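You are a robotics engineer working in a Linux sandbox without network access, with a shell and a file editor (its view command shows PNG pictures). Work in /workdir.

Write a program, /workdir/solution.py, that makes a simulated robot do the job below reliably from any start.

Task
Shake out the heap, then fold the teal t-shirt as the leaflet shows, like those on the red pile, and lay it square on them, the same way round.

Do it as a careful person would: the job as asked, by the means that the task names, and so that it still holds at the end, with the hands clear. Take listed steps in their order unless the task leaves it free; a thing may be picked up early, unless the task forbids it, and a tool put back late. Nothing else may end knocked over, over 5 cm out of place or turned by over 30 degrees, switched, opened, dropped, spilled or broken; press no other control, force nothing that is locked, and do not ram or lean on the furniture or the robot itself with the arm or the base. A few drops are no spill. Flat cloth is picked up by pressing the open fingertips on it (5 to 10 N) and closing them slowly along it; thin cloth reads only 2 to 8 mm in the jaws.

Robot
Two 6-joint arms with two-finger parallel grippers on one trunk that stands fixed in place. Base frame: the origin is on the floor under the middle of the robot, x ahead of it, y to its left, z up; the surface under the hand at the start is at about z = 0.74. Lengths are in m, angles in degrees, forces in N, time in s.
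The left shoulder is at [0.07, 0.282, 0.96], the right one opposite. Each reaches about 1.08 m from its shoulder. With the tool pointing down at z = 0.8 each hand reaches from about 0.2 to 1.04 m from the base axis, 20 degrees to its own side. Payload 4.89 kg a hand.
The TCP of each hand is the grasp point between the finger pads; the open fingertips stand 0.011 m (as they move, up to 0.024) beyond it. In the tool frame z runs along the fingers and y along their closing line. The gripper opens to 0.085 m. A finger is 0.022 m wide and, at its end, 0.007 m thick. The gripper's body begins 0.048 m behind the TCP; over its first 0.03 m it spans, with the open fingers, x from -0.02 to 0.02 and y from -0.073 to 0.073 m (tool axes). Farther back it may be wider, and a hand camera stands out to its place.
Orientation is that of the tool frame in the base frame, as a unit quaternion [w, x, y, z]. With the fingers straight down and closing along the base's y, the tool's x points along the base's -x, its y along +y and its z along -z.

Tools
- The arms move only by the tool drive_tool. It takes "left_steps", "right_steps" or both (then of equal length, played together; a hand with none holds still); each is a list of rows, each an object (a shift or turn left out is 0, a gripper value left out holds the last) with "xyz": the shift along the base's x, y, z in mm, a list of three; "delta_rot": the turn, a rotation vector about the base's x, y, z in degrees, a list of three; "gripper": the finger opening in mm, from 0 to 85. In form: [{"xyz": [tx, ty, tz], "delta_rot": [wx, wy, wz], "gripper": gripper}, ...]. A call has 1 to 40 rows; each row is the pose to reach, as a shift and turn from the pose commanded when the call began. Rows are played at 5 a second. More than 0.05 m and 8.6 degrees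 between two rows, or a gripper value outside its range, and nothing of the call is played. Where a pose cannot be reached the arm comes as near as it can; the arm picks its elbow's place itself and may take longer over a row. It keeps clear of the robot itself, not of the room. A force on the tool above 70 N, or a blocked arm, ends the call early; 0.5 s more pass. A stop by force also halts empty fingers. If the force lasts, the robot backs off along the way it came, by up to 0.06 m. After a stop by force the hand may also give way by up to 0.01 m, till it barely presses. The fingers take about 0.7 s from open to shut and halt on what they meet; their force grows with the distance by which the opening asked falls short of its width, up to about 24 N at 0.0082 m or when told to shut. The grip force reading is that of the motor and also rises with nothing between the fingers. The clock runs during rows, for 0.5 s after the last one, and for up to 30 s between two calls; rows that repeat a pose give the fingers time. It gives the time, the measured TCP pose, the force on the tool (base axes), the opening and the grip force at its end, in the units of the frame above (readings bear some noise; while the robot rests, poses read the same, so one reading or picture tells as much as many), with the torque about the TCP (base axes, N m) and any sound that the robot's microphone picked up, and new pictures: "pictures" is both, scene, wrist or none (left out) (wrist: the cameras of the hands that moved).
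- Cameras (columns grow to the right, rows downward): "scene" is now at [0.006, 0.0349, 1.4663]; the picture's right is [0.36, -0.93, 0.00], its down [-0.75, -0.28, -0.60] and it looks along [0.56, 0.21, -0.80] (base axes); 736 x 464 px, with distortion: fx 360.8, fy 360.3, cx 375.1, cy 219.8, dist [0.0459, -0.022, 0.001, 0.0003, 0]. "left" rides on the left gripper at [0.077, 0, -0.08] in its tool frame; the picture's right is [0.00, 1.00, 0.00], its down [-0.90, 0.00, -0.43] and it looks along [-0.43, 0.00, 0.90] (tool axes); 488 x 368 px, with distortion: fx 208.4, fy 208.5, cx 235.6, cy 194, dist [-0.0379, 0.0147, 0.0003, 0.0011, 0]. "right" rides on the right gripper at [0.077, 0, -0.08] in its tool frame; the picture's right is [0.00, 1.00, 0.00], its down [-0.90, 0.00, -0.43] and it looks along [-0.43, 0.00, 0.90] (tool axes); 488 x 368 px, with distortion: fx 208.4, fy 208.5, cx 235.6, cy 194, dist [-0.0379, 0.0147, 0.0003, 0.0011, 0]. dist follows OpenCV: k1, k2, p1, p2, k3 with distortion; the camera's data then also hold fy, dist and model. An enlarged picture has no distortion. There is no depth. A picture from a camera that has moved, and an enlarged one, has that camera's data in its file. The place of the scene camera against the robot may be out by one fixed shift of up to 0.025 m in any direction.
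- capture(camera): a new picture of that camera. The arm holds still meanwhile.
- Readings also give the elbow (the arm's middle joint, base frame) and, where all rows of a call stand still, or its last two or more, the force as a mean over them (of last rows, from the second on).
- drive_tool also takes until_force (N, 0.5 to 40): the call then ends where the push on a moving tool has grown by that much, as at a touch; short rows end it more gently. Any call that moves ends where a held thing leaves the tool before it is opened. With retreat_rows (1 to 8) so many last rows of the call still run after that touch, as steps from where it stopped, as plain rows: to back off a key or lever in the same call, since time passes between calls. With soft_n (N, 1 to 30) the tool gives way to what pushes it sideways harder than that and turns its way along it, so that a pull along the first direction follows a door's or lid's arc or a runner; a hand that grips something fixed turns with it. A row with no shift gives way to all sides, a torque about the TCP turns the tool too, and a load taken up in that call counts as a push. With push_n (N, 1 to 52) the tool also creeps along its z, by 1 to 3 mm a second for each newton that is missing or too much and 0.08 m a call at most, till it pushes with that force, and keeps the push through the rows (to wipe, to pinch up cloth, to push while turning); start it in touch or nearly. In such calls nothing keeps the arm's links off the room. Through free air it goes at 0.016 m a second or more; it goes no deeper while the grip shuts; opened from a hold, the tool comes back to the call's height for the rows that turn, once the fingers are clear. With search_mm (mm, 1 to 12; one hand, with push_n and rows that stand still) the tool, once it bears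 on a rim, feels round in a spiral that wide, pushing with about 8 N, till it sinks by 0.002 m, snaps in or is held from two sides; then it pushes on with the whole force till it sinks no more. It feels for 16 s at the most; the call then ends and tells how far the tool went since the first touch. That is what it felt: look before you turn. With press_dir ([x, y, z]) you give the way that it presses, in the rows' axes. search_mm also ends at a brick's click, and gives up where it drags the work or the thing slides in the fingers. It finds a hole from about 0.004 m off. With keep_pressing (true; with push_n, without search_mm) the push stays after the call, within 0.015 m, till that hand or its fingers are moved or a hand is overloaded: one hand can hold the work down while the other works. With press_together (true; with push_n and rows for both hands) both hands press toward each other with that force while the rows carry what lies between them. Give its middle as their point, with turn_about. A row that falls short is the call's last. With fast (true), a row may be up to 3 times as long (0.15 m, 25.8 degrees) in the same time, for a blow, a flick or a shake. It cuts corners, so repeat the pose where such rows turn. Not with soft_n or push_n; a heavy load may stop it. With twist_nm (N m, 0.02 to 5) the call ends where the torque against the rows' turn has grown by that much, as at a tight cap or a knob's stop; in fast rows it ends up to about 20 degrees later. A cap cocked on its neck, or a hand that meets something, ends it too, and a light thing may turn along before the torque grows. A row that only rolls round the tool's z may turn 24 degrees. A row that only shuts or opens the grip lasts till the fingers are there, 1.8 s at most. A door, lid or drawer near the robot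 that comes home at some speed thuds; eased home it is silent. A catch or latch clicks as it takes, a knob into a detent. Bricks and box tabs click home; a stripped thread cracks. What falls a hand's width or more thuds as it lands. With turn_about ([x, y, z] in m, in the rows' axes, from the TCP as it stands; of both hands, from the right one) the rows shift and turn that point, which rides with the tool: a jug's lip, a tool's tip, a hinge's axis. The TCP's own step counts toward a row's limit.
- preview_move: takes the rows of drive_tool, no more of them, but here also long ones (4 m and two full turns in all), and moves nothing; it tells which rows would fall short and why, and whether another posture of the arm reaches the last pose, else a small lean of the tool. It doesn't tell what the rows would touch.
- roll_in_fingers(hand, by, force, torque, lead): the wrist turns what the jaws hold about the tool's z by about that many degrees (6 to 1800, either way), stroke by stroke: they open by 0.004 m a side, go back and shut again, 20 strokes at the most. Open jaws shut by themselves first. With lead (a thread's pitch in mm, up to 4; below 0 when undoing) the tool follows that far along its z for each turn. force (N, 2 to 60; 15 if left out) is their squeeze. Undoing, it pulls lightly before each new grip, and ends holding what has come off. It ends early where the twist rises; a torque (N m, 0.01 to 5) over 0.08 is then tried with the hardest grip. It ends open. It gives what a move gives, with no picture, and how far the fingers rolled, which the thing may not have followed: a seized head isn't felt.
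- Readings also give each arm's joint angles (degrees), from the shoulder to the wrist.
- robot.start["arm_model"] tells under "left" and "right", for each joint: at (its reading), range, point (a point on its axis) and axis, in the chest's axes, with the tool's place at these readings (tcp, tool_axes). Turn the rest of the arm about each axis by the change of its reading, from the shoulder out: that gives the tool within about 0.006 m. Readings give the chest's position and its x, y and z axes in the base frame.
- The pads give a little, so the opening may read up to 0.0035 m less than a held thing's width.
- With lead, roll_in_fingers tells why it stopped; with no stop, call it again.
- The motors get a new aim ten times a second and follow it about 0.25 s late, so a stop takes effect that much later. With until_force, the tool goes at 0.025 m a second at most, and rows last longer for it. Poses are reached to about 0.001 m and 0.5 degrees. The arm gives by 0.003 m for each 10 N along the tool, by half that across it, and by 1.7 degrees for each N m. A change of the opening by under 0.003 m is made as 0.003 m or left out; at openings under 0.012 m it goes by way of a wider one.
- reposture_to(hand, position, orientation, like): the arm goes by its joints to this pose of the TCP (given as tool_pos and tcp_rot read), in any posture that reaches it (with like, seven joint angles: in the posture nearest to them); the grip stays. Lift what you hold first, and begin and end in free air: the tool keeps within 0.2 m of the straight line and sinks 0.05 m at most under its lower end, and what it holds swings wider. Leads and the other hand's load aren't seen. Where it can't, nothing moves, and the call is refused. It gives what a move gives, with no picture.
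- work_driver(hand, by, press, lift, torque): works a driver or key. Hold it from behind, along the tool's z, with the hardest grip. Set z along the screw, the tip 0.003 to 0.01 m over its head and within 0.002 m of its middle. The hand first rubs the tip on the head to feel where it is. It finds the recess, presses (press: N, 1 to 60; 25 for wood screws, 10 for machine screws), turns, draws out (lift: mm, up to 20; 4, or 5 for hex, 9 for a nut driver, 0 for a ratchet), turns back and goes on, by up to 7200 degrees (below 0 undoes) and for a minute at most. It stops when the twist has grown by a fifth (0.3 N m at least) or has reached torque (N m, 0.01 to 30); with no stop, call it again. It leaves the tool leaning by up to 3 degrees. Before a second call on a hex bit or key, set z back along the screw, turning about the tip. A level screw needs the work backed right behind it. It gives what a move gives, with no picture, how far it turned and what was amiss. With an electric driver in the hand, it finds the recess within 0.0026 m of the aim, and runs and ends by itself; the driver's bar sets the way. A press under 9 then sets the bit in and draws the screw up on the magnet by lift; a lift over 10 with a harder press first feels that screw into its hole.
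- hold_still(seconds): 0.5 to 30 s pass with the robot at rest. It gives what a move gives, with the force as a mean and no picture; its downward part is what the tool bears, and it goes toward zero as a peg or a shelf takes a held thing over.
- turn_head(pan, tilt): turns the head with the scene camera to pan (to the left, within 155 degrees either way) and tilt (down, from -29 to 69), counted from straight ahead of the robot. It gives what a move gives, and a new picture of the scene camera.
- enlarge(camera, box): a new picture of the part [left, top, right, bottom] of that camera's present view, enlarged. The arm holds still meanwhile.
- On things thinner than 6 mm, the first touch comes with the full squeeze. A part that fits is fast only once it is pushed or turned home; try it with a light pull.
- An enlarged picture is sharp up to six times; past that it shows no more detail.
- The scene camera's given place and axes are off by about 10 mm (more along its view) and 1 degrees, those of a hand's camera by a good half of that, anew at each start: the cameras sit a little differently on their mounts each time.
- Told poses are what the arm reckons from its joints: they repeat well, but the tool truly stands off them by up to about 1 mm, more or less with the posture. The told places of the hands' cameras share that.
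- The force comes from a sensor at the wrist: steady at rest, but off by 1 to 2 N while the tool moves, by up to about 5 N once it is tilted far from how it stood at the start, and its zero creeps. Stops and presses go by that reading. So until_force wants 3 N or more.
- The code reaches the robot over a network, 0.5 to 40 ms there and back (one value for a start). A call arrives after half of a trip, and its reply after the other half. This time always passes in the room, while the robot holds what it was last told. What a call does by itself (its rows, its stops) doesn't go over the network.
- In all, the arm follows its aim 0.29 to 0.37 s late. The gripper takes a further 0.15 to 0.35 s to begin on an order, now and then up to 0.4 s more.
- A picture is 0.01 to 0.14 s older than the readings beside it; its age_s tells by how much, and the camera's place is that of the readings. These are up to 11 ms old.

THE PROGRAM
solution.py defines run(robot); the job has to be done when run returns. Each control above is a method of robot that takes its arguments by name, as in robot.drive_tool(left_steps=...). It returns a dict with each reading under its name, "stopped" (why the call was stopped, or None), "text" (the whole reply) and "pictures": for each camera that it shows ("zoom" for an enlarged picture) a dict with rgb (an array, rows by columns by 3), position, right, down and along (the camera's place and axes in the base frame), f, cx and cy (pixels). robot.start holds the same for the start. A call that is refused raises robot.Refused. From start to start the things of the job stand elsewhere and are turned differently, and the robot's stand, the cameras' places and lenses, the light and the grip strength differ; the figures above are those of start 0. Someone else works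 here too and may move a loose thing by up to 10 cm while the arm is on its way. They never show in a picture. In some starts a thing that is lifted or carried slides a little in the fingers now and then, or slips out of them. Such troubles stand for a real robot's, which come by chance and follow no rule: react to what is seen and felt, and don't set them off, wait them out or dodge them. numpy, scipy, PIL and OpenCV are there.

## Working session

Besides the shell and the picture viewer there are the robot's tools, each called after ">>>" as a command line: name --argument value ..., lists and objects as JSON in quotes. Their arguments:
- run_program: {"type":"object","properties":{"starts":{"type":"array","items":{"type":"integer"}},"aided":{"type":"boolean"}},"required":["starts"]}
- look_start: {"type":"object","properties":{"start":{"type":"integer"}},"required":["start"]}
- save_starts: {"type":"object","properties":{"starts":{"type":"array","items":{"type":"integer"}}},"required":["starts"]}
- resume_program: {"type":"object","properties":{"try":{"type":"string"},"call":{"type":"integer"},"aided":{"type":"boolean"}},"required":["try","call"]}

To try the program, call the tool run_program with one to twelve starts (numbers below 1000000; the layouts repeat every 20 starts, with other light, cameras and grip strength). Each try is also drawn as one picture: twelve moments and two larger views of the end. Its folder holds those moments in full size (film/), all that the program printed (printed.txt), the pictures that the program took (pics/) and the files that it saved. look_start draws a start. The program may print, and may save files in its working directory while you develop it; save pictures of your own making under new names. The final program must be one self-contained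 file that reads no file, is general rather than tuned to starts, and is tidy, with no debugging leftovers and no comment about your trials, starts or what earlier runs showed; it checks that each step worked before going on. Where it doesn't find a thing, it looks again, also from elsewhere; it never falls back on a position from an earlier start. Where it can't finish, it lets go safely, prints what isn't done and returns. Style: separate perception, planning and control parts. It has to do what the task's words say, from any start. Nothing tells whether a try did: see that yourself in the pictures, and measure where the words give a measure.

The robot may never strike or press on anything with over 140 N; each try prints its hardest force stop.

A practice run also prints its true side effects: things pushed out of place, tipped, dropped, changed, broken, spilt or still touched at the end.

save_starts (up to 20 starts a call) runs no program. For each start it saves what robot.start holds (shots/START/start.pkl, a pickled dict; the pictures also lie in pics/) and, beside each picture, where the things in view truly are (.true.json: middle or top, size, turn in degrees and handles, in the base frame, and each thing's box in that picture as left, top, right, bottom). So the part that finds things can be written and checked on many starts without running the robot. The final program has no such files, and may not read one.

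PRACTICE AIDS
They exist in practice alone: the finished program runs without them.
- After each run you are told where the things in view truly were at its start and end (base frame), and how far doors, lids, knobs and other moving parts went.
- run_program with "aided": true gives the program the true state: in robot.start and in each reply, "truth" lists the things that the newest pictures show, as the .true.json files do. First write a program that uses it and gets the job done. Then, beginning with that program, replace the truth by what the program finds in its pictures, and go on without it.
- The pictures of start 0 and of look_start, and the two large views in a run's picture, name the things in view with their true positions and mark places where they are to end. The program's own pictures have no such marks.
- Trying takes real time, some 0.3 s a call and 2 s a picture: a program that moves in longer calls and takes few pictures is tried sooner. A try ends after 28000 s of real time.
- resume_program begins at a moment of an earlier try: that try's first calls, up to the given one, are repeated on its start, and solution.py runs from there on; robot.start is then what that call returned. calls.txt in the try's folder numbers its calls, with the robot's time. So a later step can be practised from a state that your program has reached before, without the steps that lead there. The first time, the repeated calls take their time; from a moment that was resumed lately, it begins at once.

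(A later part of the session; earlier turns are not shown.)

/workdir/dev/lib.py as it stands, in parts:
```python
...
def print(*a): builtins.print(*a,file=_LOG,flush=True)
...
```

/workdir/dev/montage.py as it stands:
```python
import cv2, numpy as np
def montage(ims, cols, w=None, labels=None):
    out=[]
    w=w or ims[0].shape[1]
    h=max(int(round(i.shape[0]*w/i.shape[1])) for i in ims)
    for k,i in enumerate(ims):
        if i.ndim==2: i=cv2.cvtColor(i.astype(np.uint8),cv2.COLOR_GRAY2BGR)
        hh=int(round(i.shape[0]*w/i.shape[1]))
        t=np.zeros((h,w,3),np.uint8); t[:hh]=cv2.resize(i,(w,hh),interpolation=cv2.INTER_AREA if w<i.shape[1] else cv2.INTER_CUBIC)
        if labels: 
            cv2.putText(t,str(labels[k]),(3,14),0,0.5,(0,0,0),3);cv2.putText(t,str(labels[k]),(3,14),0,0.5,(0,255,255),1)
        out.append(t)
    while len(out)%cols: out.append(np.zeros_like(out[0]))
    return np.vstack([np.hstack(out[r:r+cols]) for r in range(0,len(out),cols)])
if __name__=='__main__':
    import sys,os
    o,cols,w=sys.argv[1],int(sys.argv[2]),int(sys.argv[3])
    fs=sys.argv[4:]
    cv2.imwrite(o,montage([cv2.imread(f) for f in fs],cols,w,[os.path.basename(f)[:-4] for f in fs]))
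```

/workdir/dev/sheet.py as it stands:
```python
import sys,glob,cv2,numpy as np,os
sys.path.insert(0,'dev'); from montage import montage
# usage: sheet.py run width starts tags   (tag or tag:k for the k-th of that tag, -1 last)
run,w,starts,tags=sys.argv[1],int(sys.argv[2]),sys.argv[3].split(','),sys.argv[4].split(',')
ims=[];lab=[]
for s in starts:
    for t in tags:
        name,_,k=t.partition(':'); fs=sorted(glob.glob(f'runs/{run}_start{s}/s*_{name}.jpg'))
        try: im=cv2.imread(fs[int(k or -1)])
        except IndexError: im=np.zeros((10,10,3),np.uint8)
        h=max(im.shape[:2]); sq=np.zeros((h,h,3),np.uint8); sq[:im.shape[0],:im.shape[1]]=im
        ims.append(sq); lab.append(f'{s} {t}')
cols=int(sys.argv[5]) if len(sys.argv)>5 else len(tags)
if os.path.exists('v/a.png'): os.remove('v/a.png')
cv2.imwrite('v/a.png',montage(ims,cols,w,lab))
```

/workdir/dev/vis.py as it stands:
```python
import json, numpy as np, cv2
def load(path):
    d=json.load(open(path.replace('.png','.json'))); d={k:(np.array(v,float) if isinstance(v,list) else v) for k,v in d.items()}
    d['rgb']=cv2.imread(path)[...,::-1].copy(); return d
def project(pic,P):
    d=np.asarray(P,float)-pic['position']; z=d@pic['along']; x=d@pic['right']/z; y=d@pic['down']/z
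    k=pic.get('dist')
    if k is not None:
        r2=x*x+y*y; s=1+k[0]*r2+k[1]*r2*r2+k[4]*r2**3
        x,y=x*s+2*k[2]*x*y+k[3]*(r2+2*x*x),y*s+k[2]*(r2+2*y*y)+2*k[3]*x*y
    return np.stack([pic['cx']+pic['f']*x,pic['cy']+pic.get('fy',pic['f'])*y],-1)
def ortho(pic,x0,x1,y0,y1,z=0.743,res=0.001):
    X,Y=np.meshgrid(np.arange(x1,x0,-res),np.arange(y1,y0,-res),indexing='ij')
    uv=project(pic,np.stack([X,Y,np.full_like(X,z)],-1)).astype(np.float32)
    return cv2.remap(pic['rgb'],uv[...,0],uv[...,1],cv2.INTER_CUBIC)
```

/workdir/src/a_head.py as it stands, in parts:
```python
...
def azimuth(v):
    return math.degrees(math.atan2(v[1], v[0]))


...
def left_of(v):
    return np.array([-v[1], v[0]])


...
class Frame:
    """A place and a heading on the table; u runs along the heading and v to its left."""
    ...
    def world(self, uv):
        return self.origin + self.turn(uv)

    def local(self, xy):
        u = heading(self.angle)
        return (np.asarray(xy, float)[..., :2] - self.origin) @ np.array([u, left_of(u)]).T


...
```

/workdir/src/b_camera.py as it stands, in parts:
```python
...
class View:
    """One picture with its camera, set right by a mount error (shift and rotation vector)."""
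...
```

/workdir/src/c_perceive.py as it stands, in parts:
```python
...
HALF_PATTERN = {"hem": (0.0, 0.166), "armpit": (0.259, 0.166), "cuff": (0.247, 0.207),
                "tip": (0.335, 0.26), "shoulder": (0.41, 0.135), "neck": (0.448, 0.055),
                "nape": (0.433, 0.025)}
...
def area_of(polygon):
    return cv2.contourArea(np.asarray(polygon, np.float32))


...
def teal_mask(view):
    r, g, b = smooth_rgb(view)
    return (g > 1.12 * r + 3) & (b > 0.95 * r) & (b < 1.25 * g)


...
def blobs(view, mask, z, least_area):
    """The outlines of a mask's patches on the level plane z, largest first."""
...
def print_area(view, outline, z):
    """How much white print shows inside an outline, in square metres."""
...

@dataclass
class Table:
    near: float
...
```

View /workdir/v/a.png

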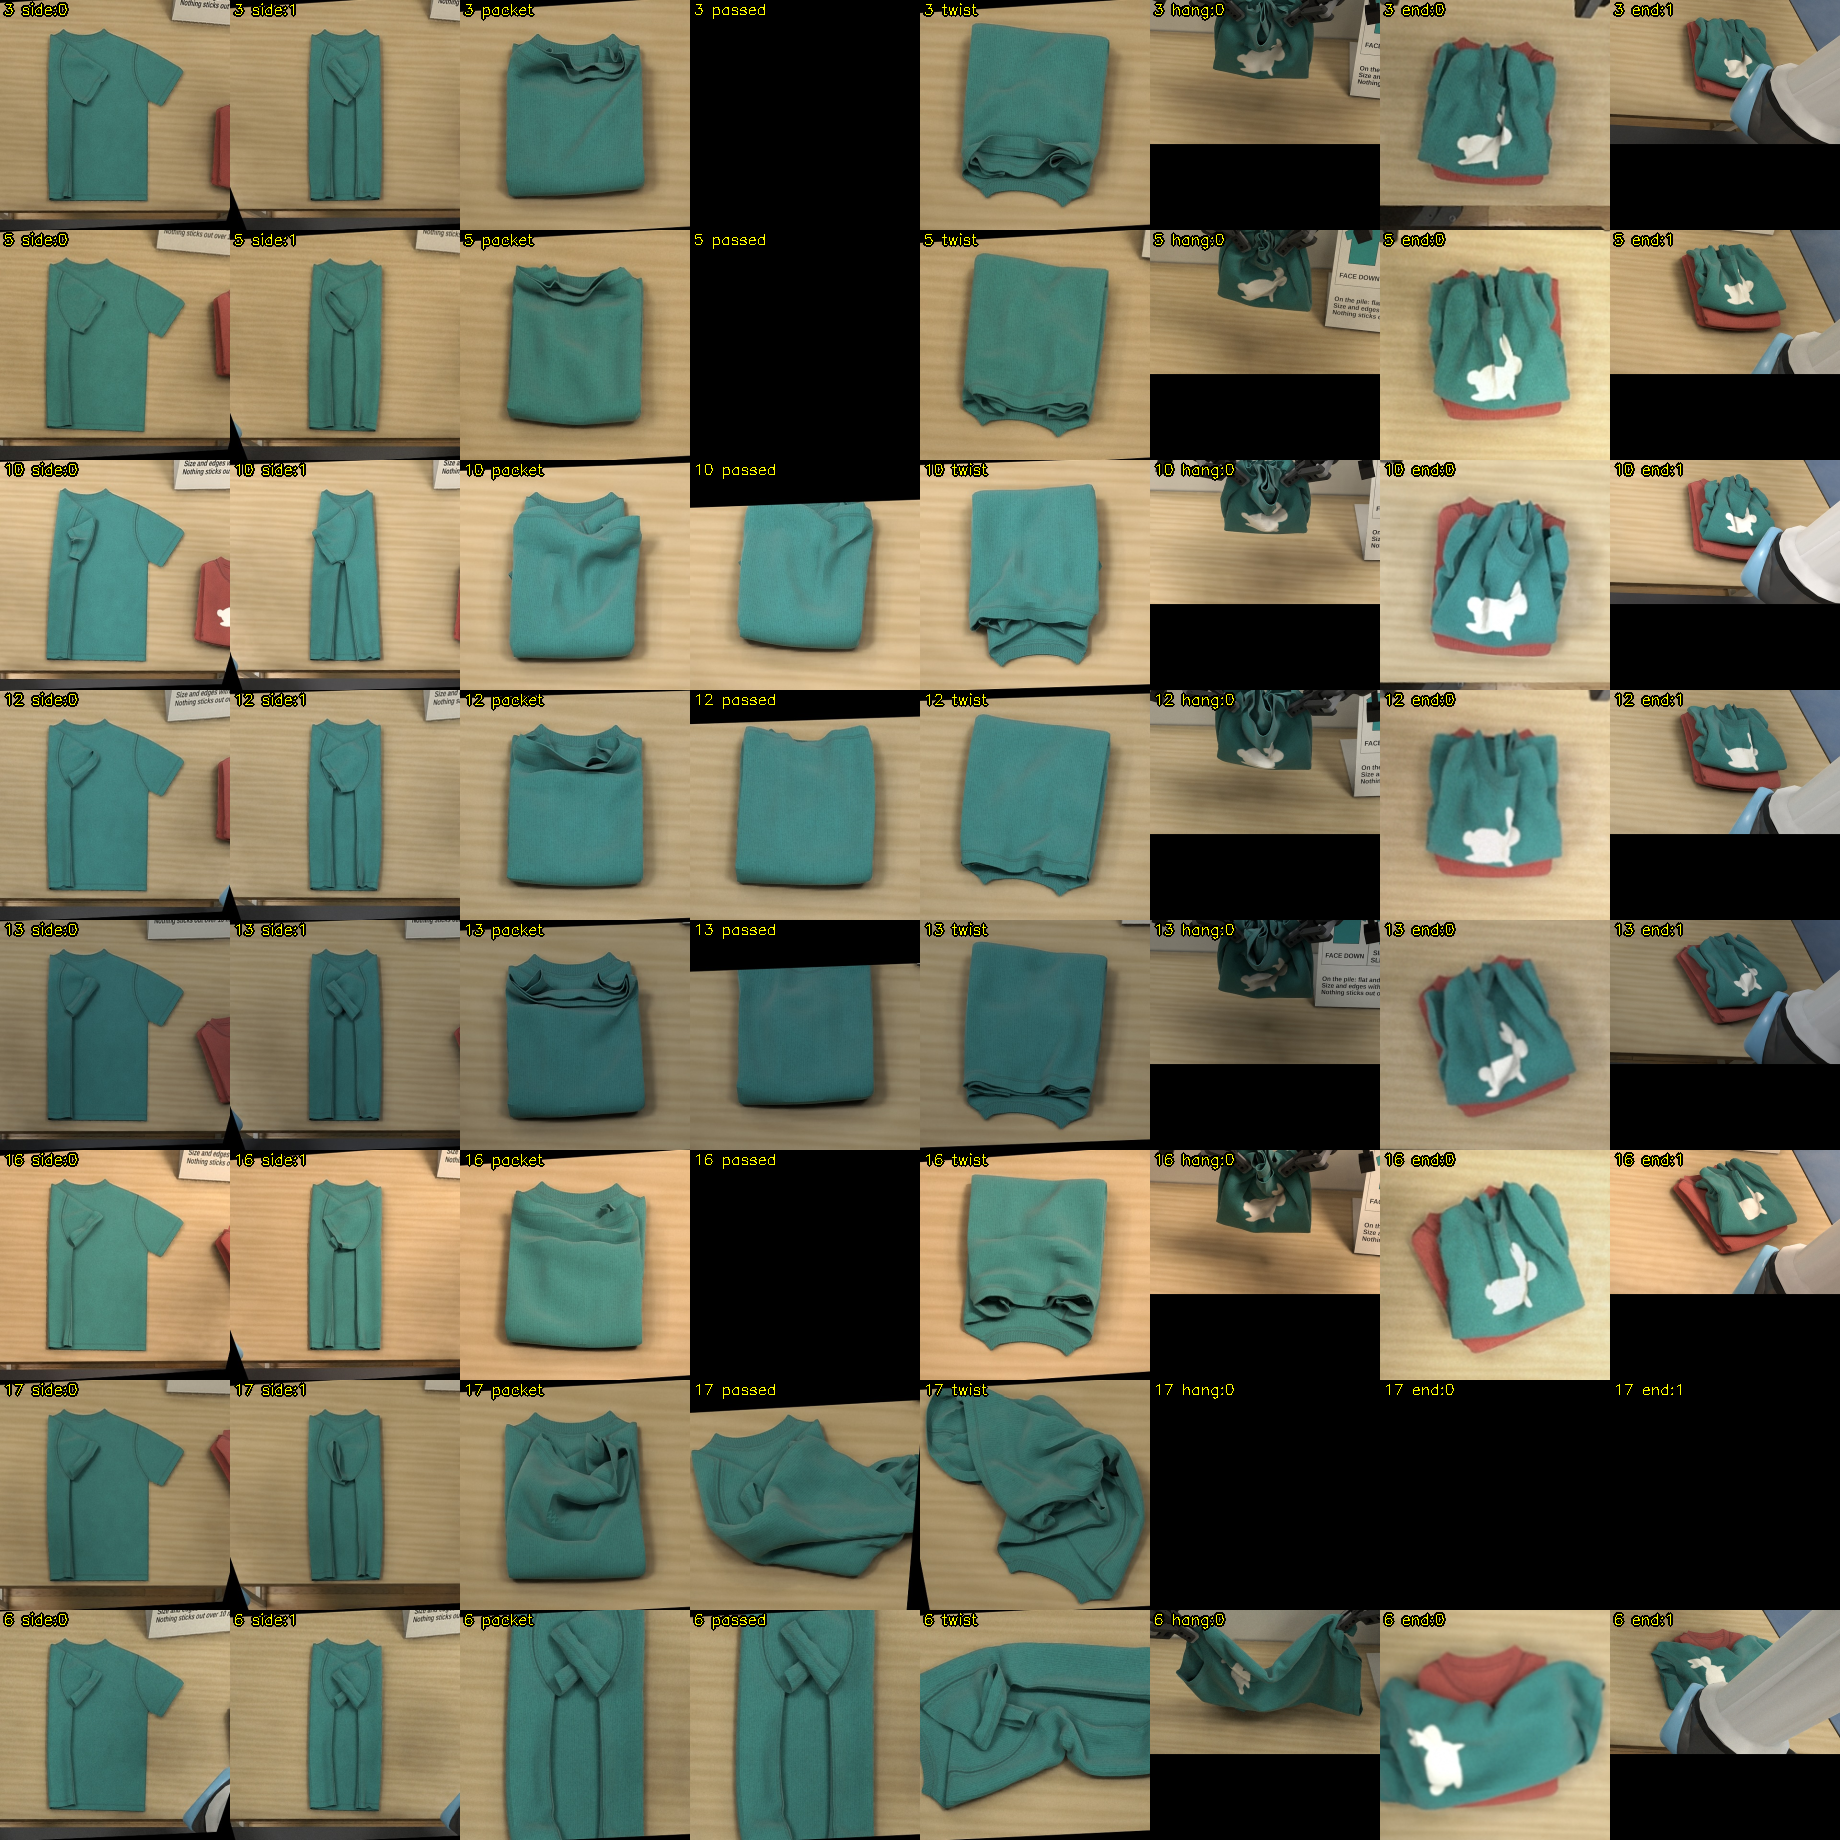

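```bash
cd /workdir && python dev/sheet.py 008 250 0,2,7,11 laid:0,hang:1,laid:1,curtain:0,spread:0,curtain:1,spread:1; for s in 0 2 7 11; do echo $s; grep -E "^(span|pinch|corner)|short|stopped|Error|TRUE" runs/008_start$s/log.txt | tail -n +10| sed 's/l\[.*>>//; s/ box .*//; s/np.float64//g' | awk '{ if ($1=="span") printf "%s/%.1f ", substr($2,1,4),$3; else print substr($0,1,190)}'; done; python dev/montage.py v/b.png 3 480 runs/008_start12/s*sscoop.jpg runs/008_start12/s03*.jpg runs/008_start12/s*held.jpg;  grep -A8 -m1 "^z0" runs/008_start12/log.txt | cut -c1-200
```

```text
0
  #26 enlarge TRUE [[0.553, 0.217, 0.742], [0.509, 0.227, 0.758], [0.433, 0.228, 0.741], [0.579, 0.157, 0.741]] [0.473, 0.092, 0.744] top 0.793 open 0.32
corner left [0.585 0.072] (0.5022333168348959, 55.98839476845984)
pinch True [4.0]
  #32 enlarge TRUE [[0.532, -0.059, 1.005], [0.505, -0.01, 0.875], [0.415, 0.01, 0.972], [0.522, -0.045, 1.295]] [0.418, -0.04, 1.226] top 1.359 open 0.12
  #34 enlarge TRUE [[0.579, 0.237, 0.749], [0.547, 0.112, 0.751], [0.423, 0.217, 0.75], [0.513, 0.461, 0.79]] [0.374, 0.426, 0.742] top 0.797 open 0.43
corner right [0.581 0.118] (0.6563978190137346, -10.635828540692176)
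pinch True [4.8]
0.42/6.3   #43 enlarge TRUE [[0.572, 0.173, 0.91], [0.515, 0.003, 1.141], [0.515, 0.144, 0.928], [0.558, 0.38, 1.149]] [0.466, 0.364, 1.049] top 1.163 open 0.3
  #47 enlarge TRUE [[0.562, 0.155, 0.742], [0.308, 0.006, 0.752], [0.489, 0.138, 0.741], [0.382, 0.373, 0.768]] [0.373, 0.369, 0.742] top 0.781 open 0.46
corner right [0.563 0.154] (0.6521587524198867, 29.259859770419638)
corner left [0.181 0.354] (0.11605537514046824, -134.43740013794852)
  #48 drive t=69.6 r=719  left hand out of reach, approached as far as the arm can: row 7 (row 7: the arm would meet the robot's body; short by 0.041 m and 11.0 degrees)
  #49 drive t=70.5 r=721  left hand out of reach, approached as far as the arm can: row 1 (row 1: the arm would meet the robot's body; short by 0.026 m and 4.0 degrees)
pinch False [0.0, 0.0]
0.42/0.0 0.44/1.6 0.46/-0.6 0.48/0.7 0.5/0.5 0.52/-0.8   #66 enlarge TRUE [[0.562, 0.155, 0.742], [0.308, 0.006, 0.752], [0.489, 0.138, 0.741], [0.382, 0.373, 0.768]] [0.373, 0.369, 0.742] top 0.781 open 0.46
  #70 enlarge TRUE [[0.562, 0.155, 0.742], [0.308, 0.006, 0.752], [0.489, 0.138, 0.741], [0.382, 0.373, 0.768]] [0.373, 0.369, 0.742] top 0.781 open 0.46
2
  #26 enlarge TRUE [[0.388, 0.085, 0.762], [0.431, 0.146, 0.77], [0.601, 0.042, 0.742], [0.317, 0.003, 0.749]] [0.477, 0.021, 0.758] top 0.792 open 0.38
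corner left [0.31  0.004] (0.3708138757487981, 11.611203601547912)
pinch True [3.6]
  #32 enlarge TRUE [[0.444, -0.052, 1.007], [0.403, -0.114, 0.846], [0.449, -0.054, 0.873], [0.45, -0.105, 1.336]] [0.514, -0.11, 1.108] top 1.345 open 0.12
  #34 enlarge TRUE [[0.414, 0.156, 0.751], [0.411, -0.033, 0.742], [0.46, 0.03, 0.741], [0.449, 0.403, 0.771]] [0.463, 0.228, 0.754] top 0.78 open 0.42
corner right [ 0.413 -0.041] (0.4432404653461751, -55.28784954666096)
pinch True [6.8]
0.42/0.7 0.44/0.8 0.46/2.4 0.48/4.0   #49 enlarge TRUE [[0.485, 0.063, 0.971], [0.534, -0.14, 1.134], [0.577, -0.02, 0.859], [0.539, 0.326, 1.138]] [0.544, 0.223, 0.929] top 1.155 open 0.28
  #53 enlarge TRUE [[0.446, 0.05, 0.742], [0.331, -0.159, 0.742], [0.633, -0.01, 0.745], [0.307, 0.328, 0.758]] [0.541, 0.229, 0.742] top 0.765 open 0.75
corner right [ 0.631 -0.018] (0.5858938218032165, 33.39466077979747)
corner left [0.3   0.328] (0.18800800216559518, 36.55699854085976)
pinch True [4.0, 3.6]
0.42/0.9 0.44/4.1   #64 enlarge TRUE [[0.549, 0.242, 0.84], [0.534, -0.049, 0.841], [0.548, -0.123, 1.139], [0.551, 0.326, 1.148]] [0.61, 0.107, 1.093] top 1.164 open 0.24
  #68 enlarge TRUE [[0.626, 0.25, 0.742], [0.626, -0.058, 0.75], [0.35, -0.122, 0.744], [0.346, 0.328, 0.762]] [0.421, 0.106, 0.746] top 0.778 open 0.72
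7
corner left [0.575 0.053] (0.5056434464640877, 50.34191698821922)
pinch True [5.3]
  #23 enlarge TRUE [[0.499, -0.132, 1.087], [0.606, -0.062, 0.914], [0.532, -0.109, 0.925], [0.533, -0.091, 1.321]] [0.473, -0.063, 1.131] top 1.346 open 0.13
  #27 enlarge TRUE [[0.509, 0.166, 0.787], [0.584, 0.056, 0.742], [0.53, 0.042, 0.742], [0.532, 0.406, 0.762]] [0.466, 0.25, 0.751] top 0.79 open 0.39
corner left [0.544 0.035] (0.5045047382578471, 11.460327284351145)
pinch True [3.5]
  #33 enlarge TRUE [[0.586, -0.115, 0.854], [0.516, -0.165, 1.017], [0.534, -0.113, 1.339], [0.506, -0.079, 0.881]] [0.483, -0.127, 1.102] top 1.343 open 0.11
  #35 enlarge TRUE [[0.631, -0.03, 0.752], [0.527, 0.112, 0.788], [0.538, 0.4, 0.777], [0.519, -0.005, 0.742]] [0.497, 0.192, 0.747] top 0.793 open 0.4
corner right [ 0.641 -0.027] (0.6092376935239799, -9.990893192330732)
pinch True [2.4]
0.42/0.9 0.44/1.9 0.46/2.5 0.48/4.6   #50 enlarge TRUE [[0.524, -0.15, 1.135], [0.499, 0.067, 0.97], [0.534, 0.316, 1.137], [0.584, -0.022, 0.85]] [0.56, 0.225, 0.926] top 1.154 open 0.22
  #54 enlarge TRUE [[0.327, -0.158, 0.742], [0.471, 0.053, 0.742], [0.309, 0.307, 0.741], [0.64, -0.008, 0.742]] [0.539, 0.229, 0.742] top 0.764 open 0.72
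corner right [ 0.638 -0.019] (0.593882447793247, 26.569904973768086)
corner left [0.299 0.318] (0.19073288783573028, 38.26889644766177)
pinch True [2.0, 5.3]
0.42/1.7 0.44/3.9   #65 enlarge TRUE [[0.541, -0.038, 0.856], [0.534, 0.25, 0.863], [0.539, 0.317, 1.14], [0.549, -0.129, 1.14]] [0.561, 0.099, 1.07] top 1.166 open 0.17
  #69 enlarge TRUE [[0.608, -0.047, 0.743], [0.598, 0.25, 0.745], [0.335, 0.319, 0.741], [0.355, -0.123, 0.75]] [0.432, 0.103, 0.746] top 0.776 open 0.69
11
corner left [0.522 0.401] (0.33893757264581376, -71.15267151823984)
pinch False [0.0]
  #23 enlarge TRUE [[0.332, 0.315, 0.741], [0.404, 0.324, 0.741], [0.46, 0.221, 0.741], [0.356, 0.396, 0.741]] [0.495, 0.297, 0.745] top 0.842 open 0.2
  #27 enlarge TRUE [[0.332, 0.315, 0.741], [0.404, 0.324, 0.741], [0.46, 0.221, 0.741], [0.356, 0.396, 0.741]] [0.495, 0.297, 0.745] top 0.842 open 0.2
corner left [0.463 0.206] (0.3417566550975036, 10.570066519570009)
pinch True [2.4]
  #33 enlarge TRUE [[0.439, 0.036, 0.885], [0.463, -0.047, 1.04], [0.451, -0.022, 1.334], [0.466, -0.053, 0.893]] [0.39, 0.018, 1.118] top 1.352 open 0.1
  #35 enlarge TRUE [[0.413, 0.123, 0.744], [0.433, 0.218, 0.755], [0.45, 0.487, 0.765], [0.441, 0.066, 0.741]] [0.363, 0.294, 0.744] top 0.789 open 0.44
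corner right [0.452 0.058] (0.5398810005131012, -46.3432505313624)
pinch True [5.2]
0.42/2.3 0.44/4.8   #46 enlarge TRUE [[0.564, 0.074, 0.857], [0.57, 0.374, 0.862], [0.54, 0.427, 1.136], [0.526, -0.007, 1.13]] [0.492, 0.221, 1.059] top 1.154 open 0.28
  #50 enlarge TRUE [[0.618, 0.069, 0.742], [0.625, 0.386, 0.747], [0.346, 0.44, 0.757], [0.335, 0.007, 0.741]] [0.387, 0.235, 0.742] top 0.774 open 0.73
corner left [0.63  0.387] (0.4504787260749616, -56.735419240939)
corner right [ 0.336 -0.006] (0.42303519755298175, -54.84567995688291)
pinch True [3.2, 6.8]
0.42/0.6 0.44/2.0 0.46/3.6   #63 enlarge TRUE [[0.593, 0.229, 0.971], [0.538, 0.449, 1.143], [0.5, 0.311, 0.873], [0.542, -0.016, 1.14]] [0.539, 0.075, 0.943] top 1.17 open 0.27
  #67 enlarge TRUE [[0.543, 0.223, 0.759], [0.334, 0.451, 0.742], [0.575, 0.319, 0.747], [0.344, -0.025, 0.744]] [0.511, 0.074, 0.742] top 0.77 open 0.59
z0 -0.00047988714600954996
  #26 drive t=24.2 r=58 l[0.545, 0.238, 0.774] F[-0.4, -0.8, -0.3] o40.0 g0.1
  #27 drive t=25.9 r=83 l[0.544, 0.238, 0.774] F[-0.6, -1.0, -0.5] o1.9 g41.5
scoop [1.9]
  #28 capture TRUE [[0.225, -0.144, 0.742], [0.223, 0.189, 0.742], [0.571, 0.252, 0.752], [0.572, -0.228, 0.742]] [0.658, 0.025, 0.742] top 0.761 open 1.0 box [[0.223, 0.189, 0.742], [0.225, -0.144, 0
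  #29 drive t=27.2 r=100 l[0.545, 0.238, 0.775] F[-0.4, -1.2, 1.1] o39.7 g0.0
  #30 drive t=28.9 r=112 l[0.517, 0.28, 0.874] F[0.4, -1.5, -0.1] o40.0 g0.0
  #31 drive t=30.3 r=115 l[0.421, 0.56, 1.104] F[0.6, -0.3, -0.4] o40.0 g0.1 r[0.4, -0.52, 1.104] F[0.3, 0.0, -0.4] o85.3 g0.0
  #32 enlarge TRUE [[0.225, -0.144, 0.742], [0.223, 0.189, 0.742], [0.57, 0.268, 0.747], [0.572, -0.228, 0.742]] [0.658, 0.025, 0.742] top 0.754 open 1.0 box [[0.223, 0.189, 0.742], [0.225, -0.144, 0.
```

View /workdir/v/a.png

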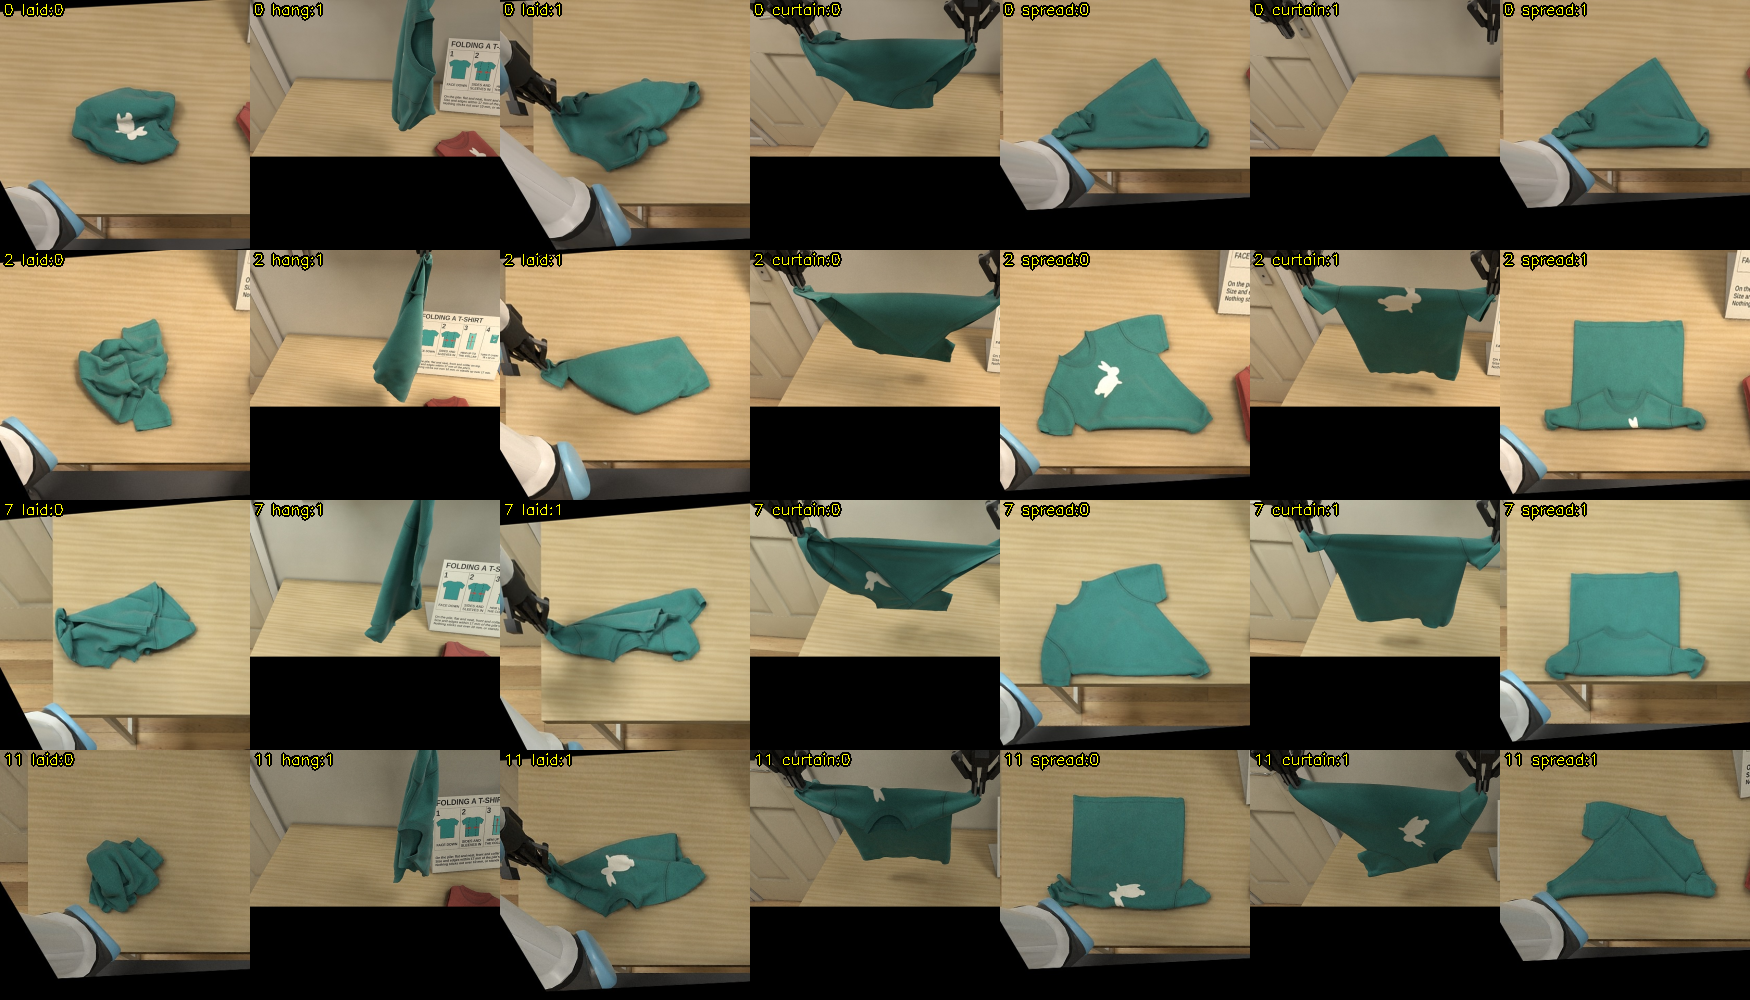

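View /workdir/v/b.png

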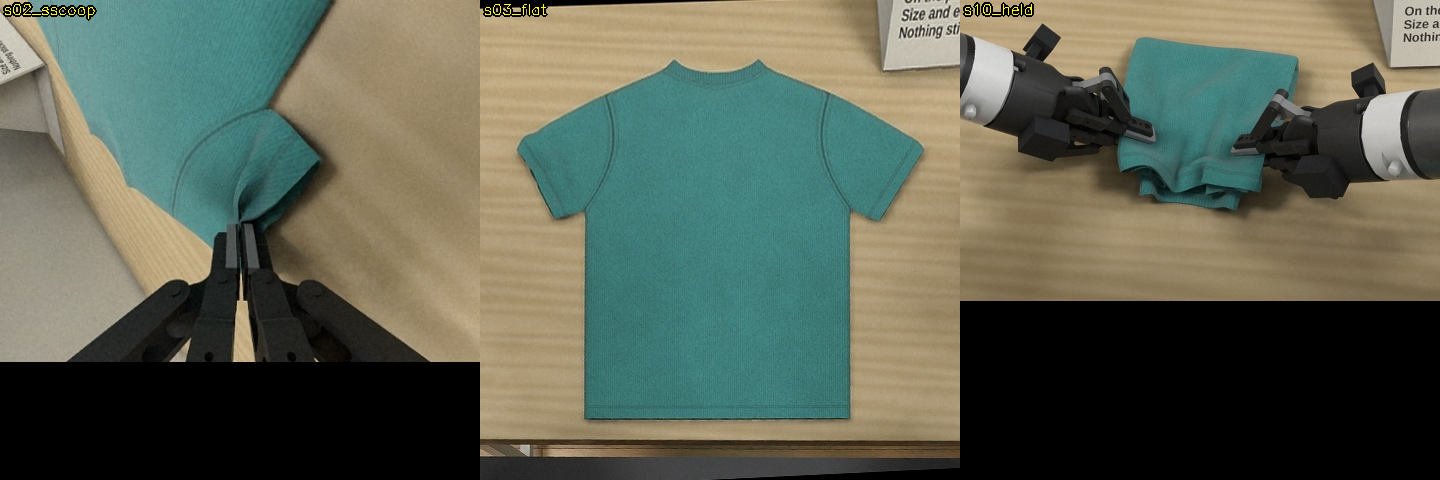

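```bash
cd /workdir && python - <<'E'
p='src/c_perceive.py'; s=open(p).read()
s=s.replace('''    return (g > 1.12 * r + 3) & (b > 0.95 * r) & (b < 1.25 * g)
''','''    bluish = (g > 1.12 * r + 3) & (b > 0.95 * r) & (b < 1.25 * g)
    if not bluish.any():
        return bluish
    return bluish & (b < 1.13 * np.percentile(b[bluish] / g[bluish], 40) * g + 2)
''')
s=s.replace('''@dataclass
class Box:''','''def find_hem(outline):
    """The frame of a hem that lies free, with both side seams square to it, or None."""
    polygon = cv2.approxPolyDP(outline.astype(np.float32), 0.014, True)[:, 0].astype(float)
    for start, end in zip(polygon, np.roll(polygon, -1, axis=0)):
        if not 0.2 < np.linalg.norm(end - start) < 0.37:
            continue
        middle = (start + end) / 2
        inward = left_of(end - start) * np.sign(left_of(end - start) @ (outline.mean(0) - middle))
        frame = Frame(middle, azimuth(inward))
        u, v = frame.local(outline).T
        along = (np.abs(u) < 0.03) & (np.abs(v) < 0.1)
        slope, offset = np.polyfit(v[along], u[along], 1)
        frame = Frame(frame.world([offset, 0]), frame.angle - math.degrees(math.atan(slope)))
        u, v = frame.local(outline).T
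        seams = [v[(u > 0.045) & (u < 0.14) & (side * v > 0)] for side in (1, -1)]
        if u.min() < -0.025 or min(map(len, seams)) < 20 or max(map(np.std, seams)) > 0.008:
            continue
        left, right = map(np.median, seams)
        if abs(left - right - 2 * HALF_PATTERN["hem"][1]) < 0.035:
            return Frame(frame.world([0, (left + right) / 2]), frame.angle)
    return None


@dataclass
class Box:''')
open(p,'w').write(s)
E
cat > dev/t2.py <<'E'
import sys,glob; sys.path.insert(0,'dev')
exec(''.join(open(f).read() for f in sorted(glob.glob('src/[abc]_*.py'))))
from vis import load
from montage import montage
ims=[]
for s in (0,2,7,11):
    fs=sorted(glob.glob(f'runs/008_start{s}/pics/*zoom*.png'))[6:]
    for f in fs:
        v=View(load(f)); m=teal_mask(v); b=blobs(v,m,0.743,0.005)
        if not b: continue
        h=find_hem(b[0]); print(s,f[-12:],'area %.3f print %.4f'%(area_of(b[0]),print_area(v,b[0],0.743)),h and (h.origin.round(3),round(h.angle)))
        if s==0: im=v.rgb[...,::-1].copy(); im[m]=(255,0,255); ims.append(im)
cv2.imwrite('v/a.png',montage(ims,4,300))
E
rm v/a.png; python dev/t2.py
```

```text
0 017_zoom.png area 0.033 print 0.0004 None
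0 024_zoom.png area 0.108 print 0.0015 None
0 029_zoom.png area 0.055 print 0.0040 None
0 037_zoom.png area 0.311 print 0.0002 None
0 040_zoom.png area 0.072 print 0.0000 None
0 051_zoom.png area 0.447 print 0.0001 None
0 056_zoom.png area 0.072 print 0.0000 None
0 079_zoom.png area 0.013 print 0.0000 None
0 084_zoom.png area 0.072 print 0.0000 None
2 017_zoom.png area 0.036 print 0.0000 None
2 024_zoom.png area 0.093 print 0.0011 None
2 029_zoom.png area 0.058 print 0.0000 None
2 037_zoom.png area 0.316 print 0.0076 None
2 040_zoom.png area 0.065 print 0.0000 None
2 058_zoom.png area 0.320 print 0.0027 None
2 063_zoom.png area 0.114 print 0.0042 None
2 077_zoom.png area 0.405 print 0.0007 None
2 082_zoom.png area 0.107 print 0.0000 (array([0.629, 0.129]), 179)
7 017_zoom.png area 0.030 print 0.0001 None
7 018_zoom.png area 0.030 print 0.0001 None
7 026_zoom.png area 0.349 print 0.0007 None
7 031_zoom.png area 0.060 print 0.0000 None
7 040_zoom.png area 0.320 print 0.0003 None
7 042_zoom.png area 0.058 print 0.0000 None
7 060_zoom.png area 0.318 print 0.0080 None
7 065_zoom.png area 0.106 print 0.0000 None
7 079_zoom.png area 0.379 print 0.0000 None
7 084_zoom.png area 0.101 print 0.0000 (array([0.594, 0.08 ]), 179)
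11 017_zoom.png area 0.037 print 0.0000 None
11 018_zoom.png area 0.037 print 0.0000 None
11 026_zoom.png area 0.018 print 0.0000 None
11 031_zoom.png area 0.035 print 0.0000 None
11 039_zoom.png area 0.233 print 0.0000 None
11 041_zoom.png area 0.072 print 0.0045 None
11 055_zoom.png area 0.387 print 0.0003 None
11 060_zoom.png area 0.113 print 0.0000 (array([0.626, 0.241]), 180)
11 077_zoom.png area 0.516 print 0.0209 None
11 082_zoom.png area 0.089 print 0.0000 None
```

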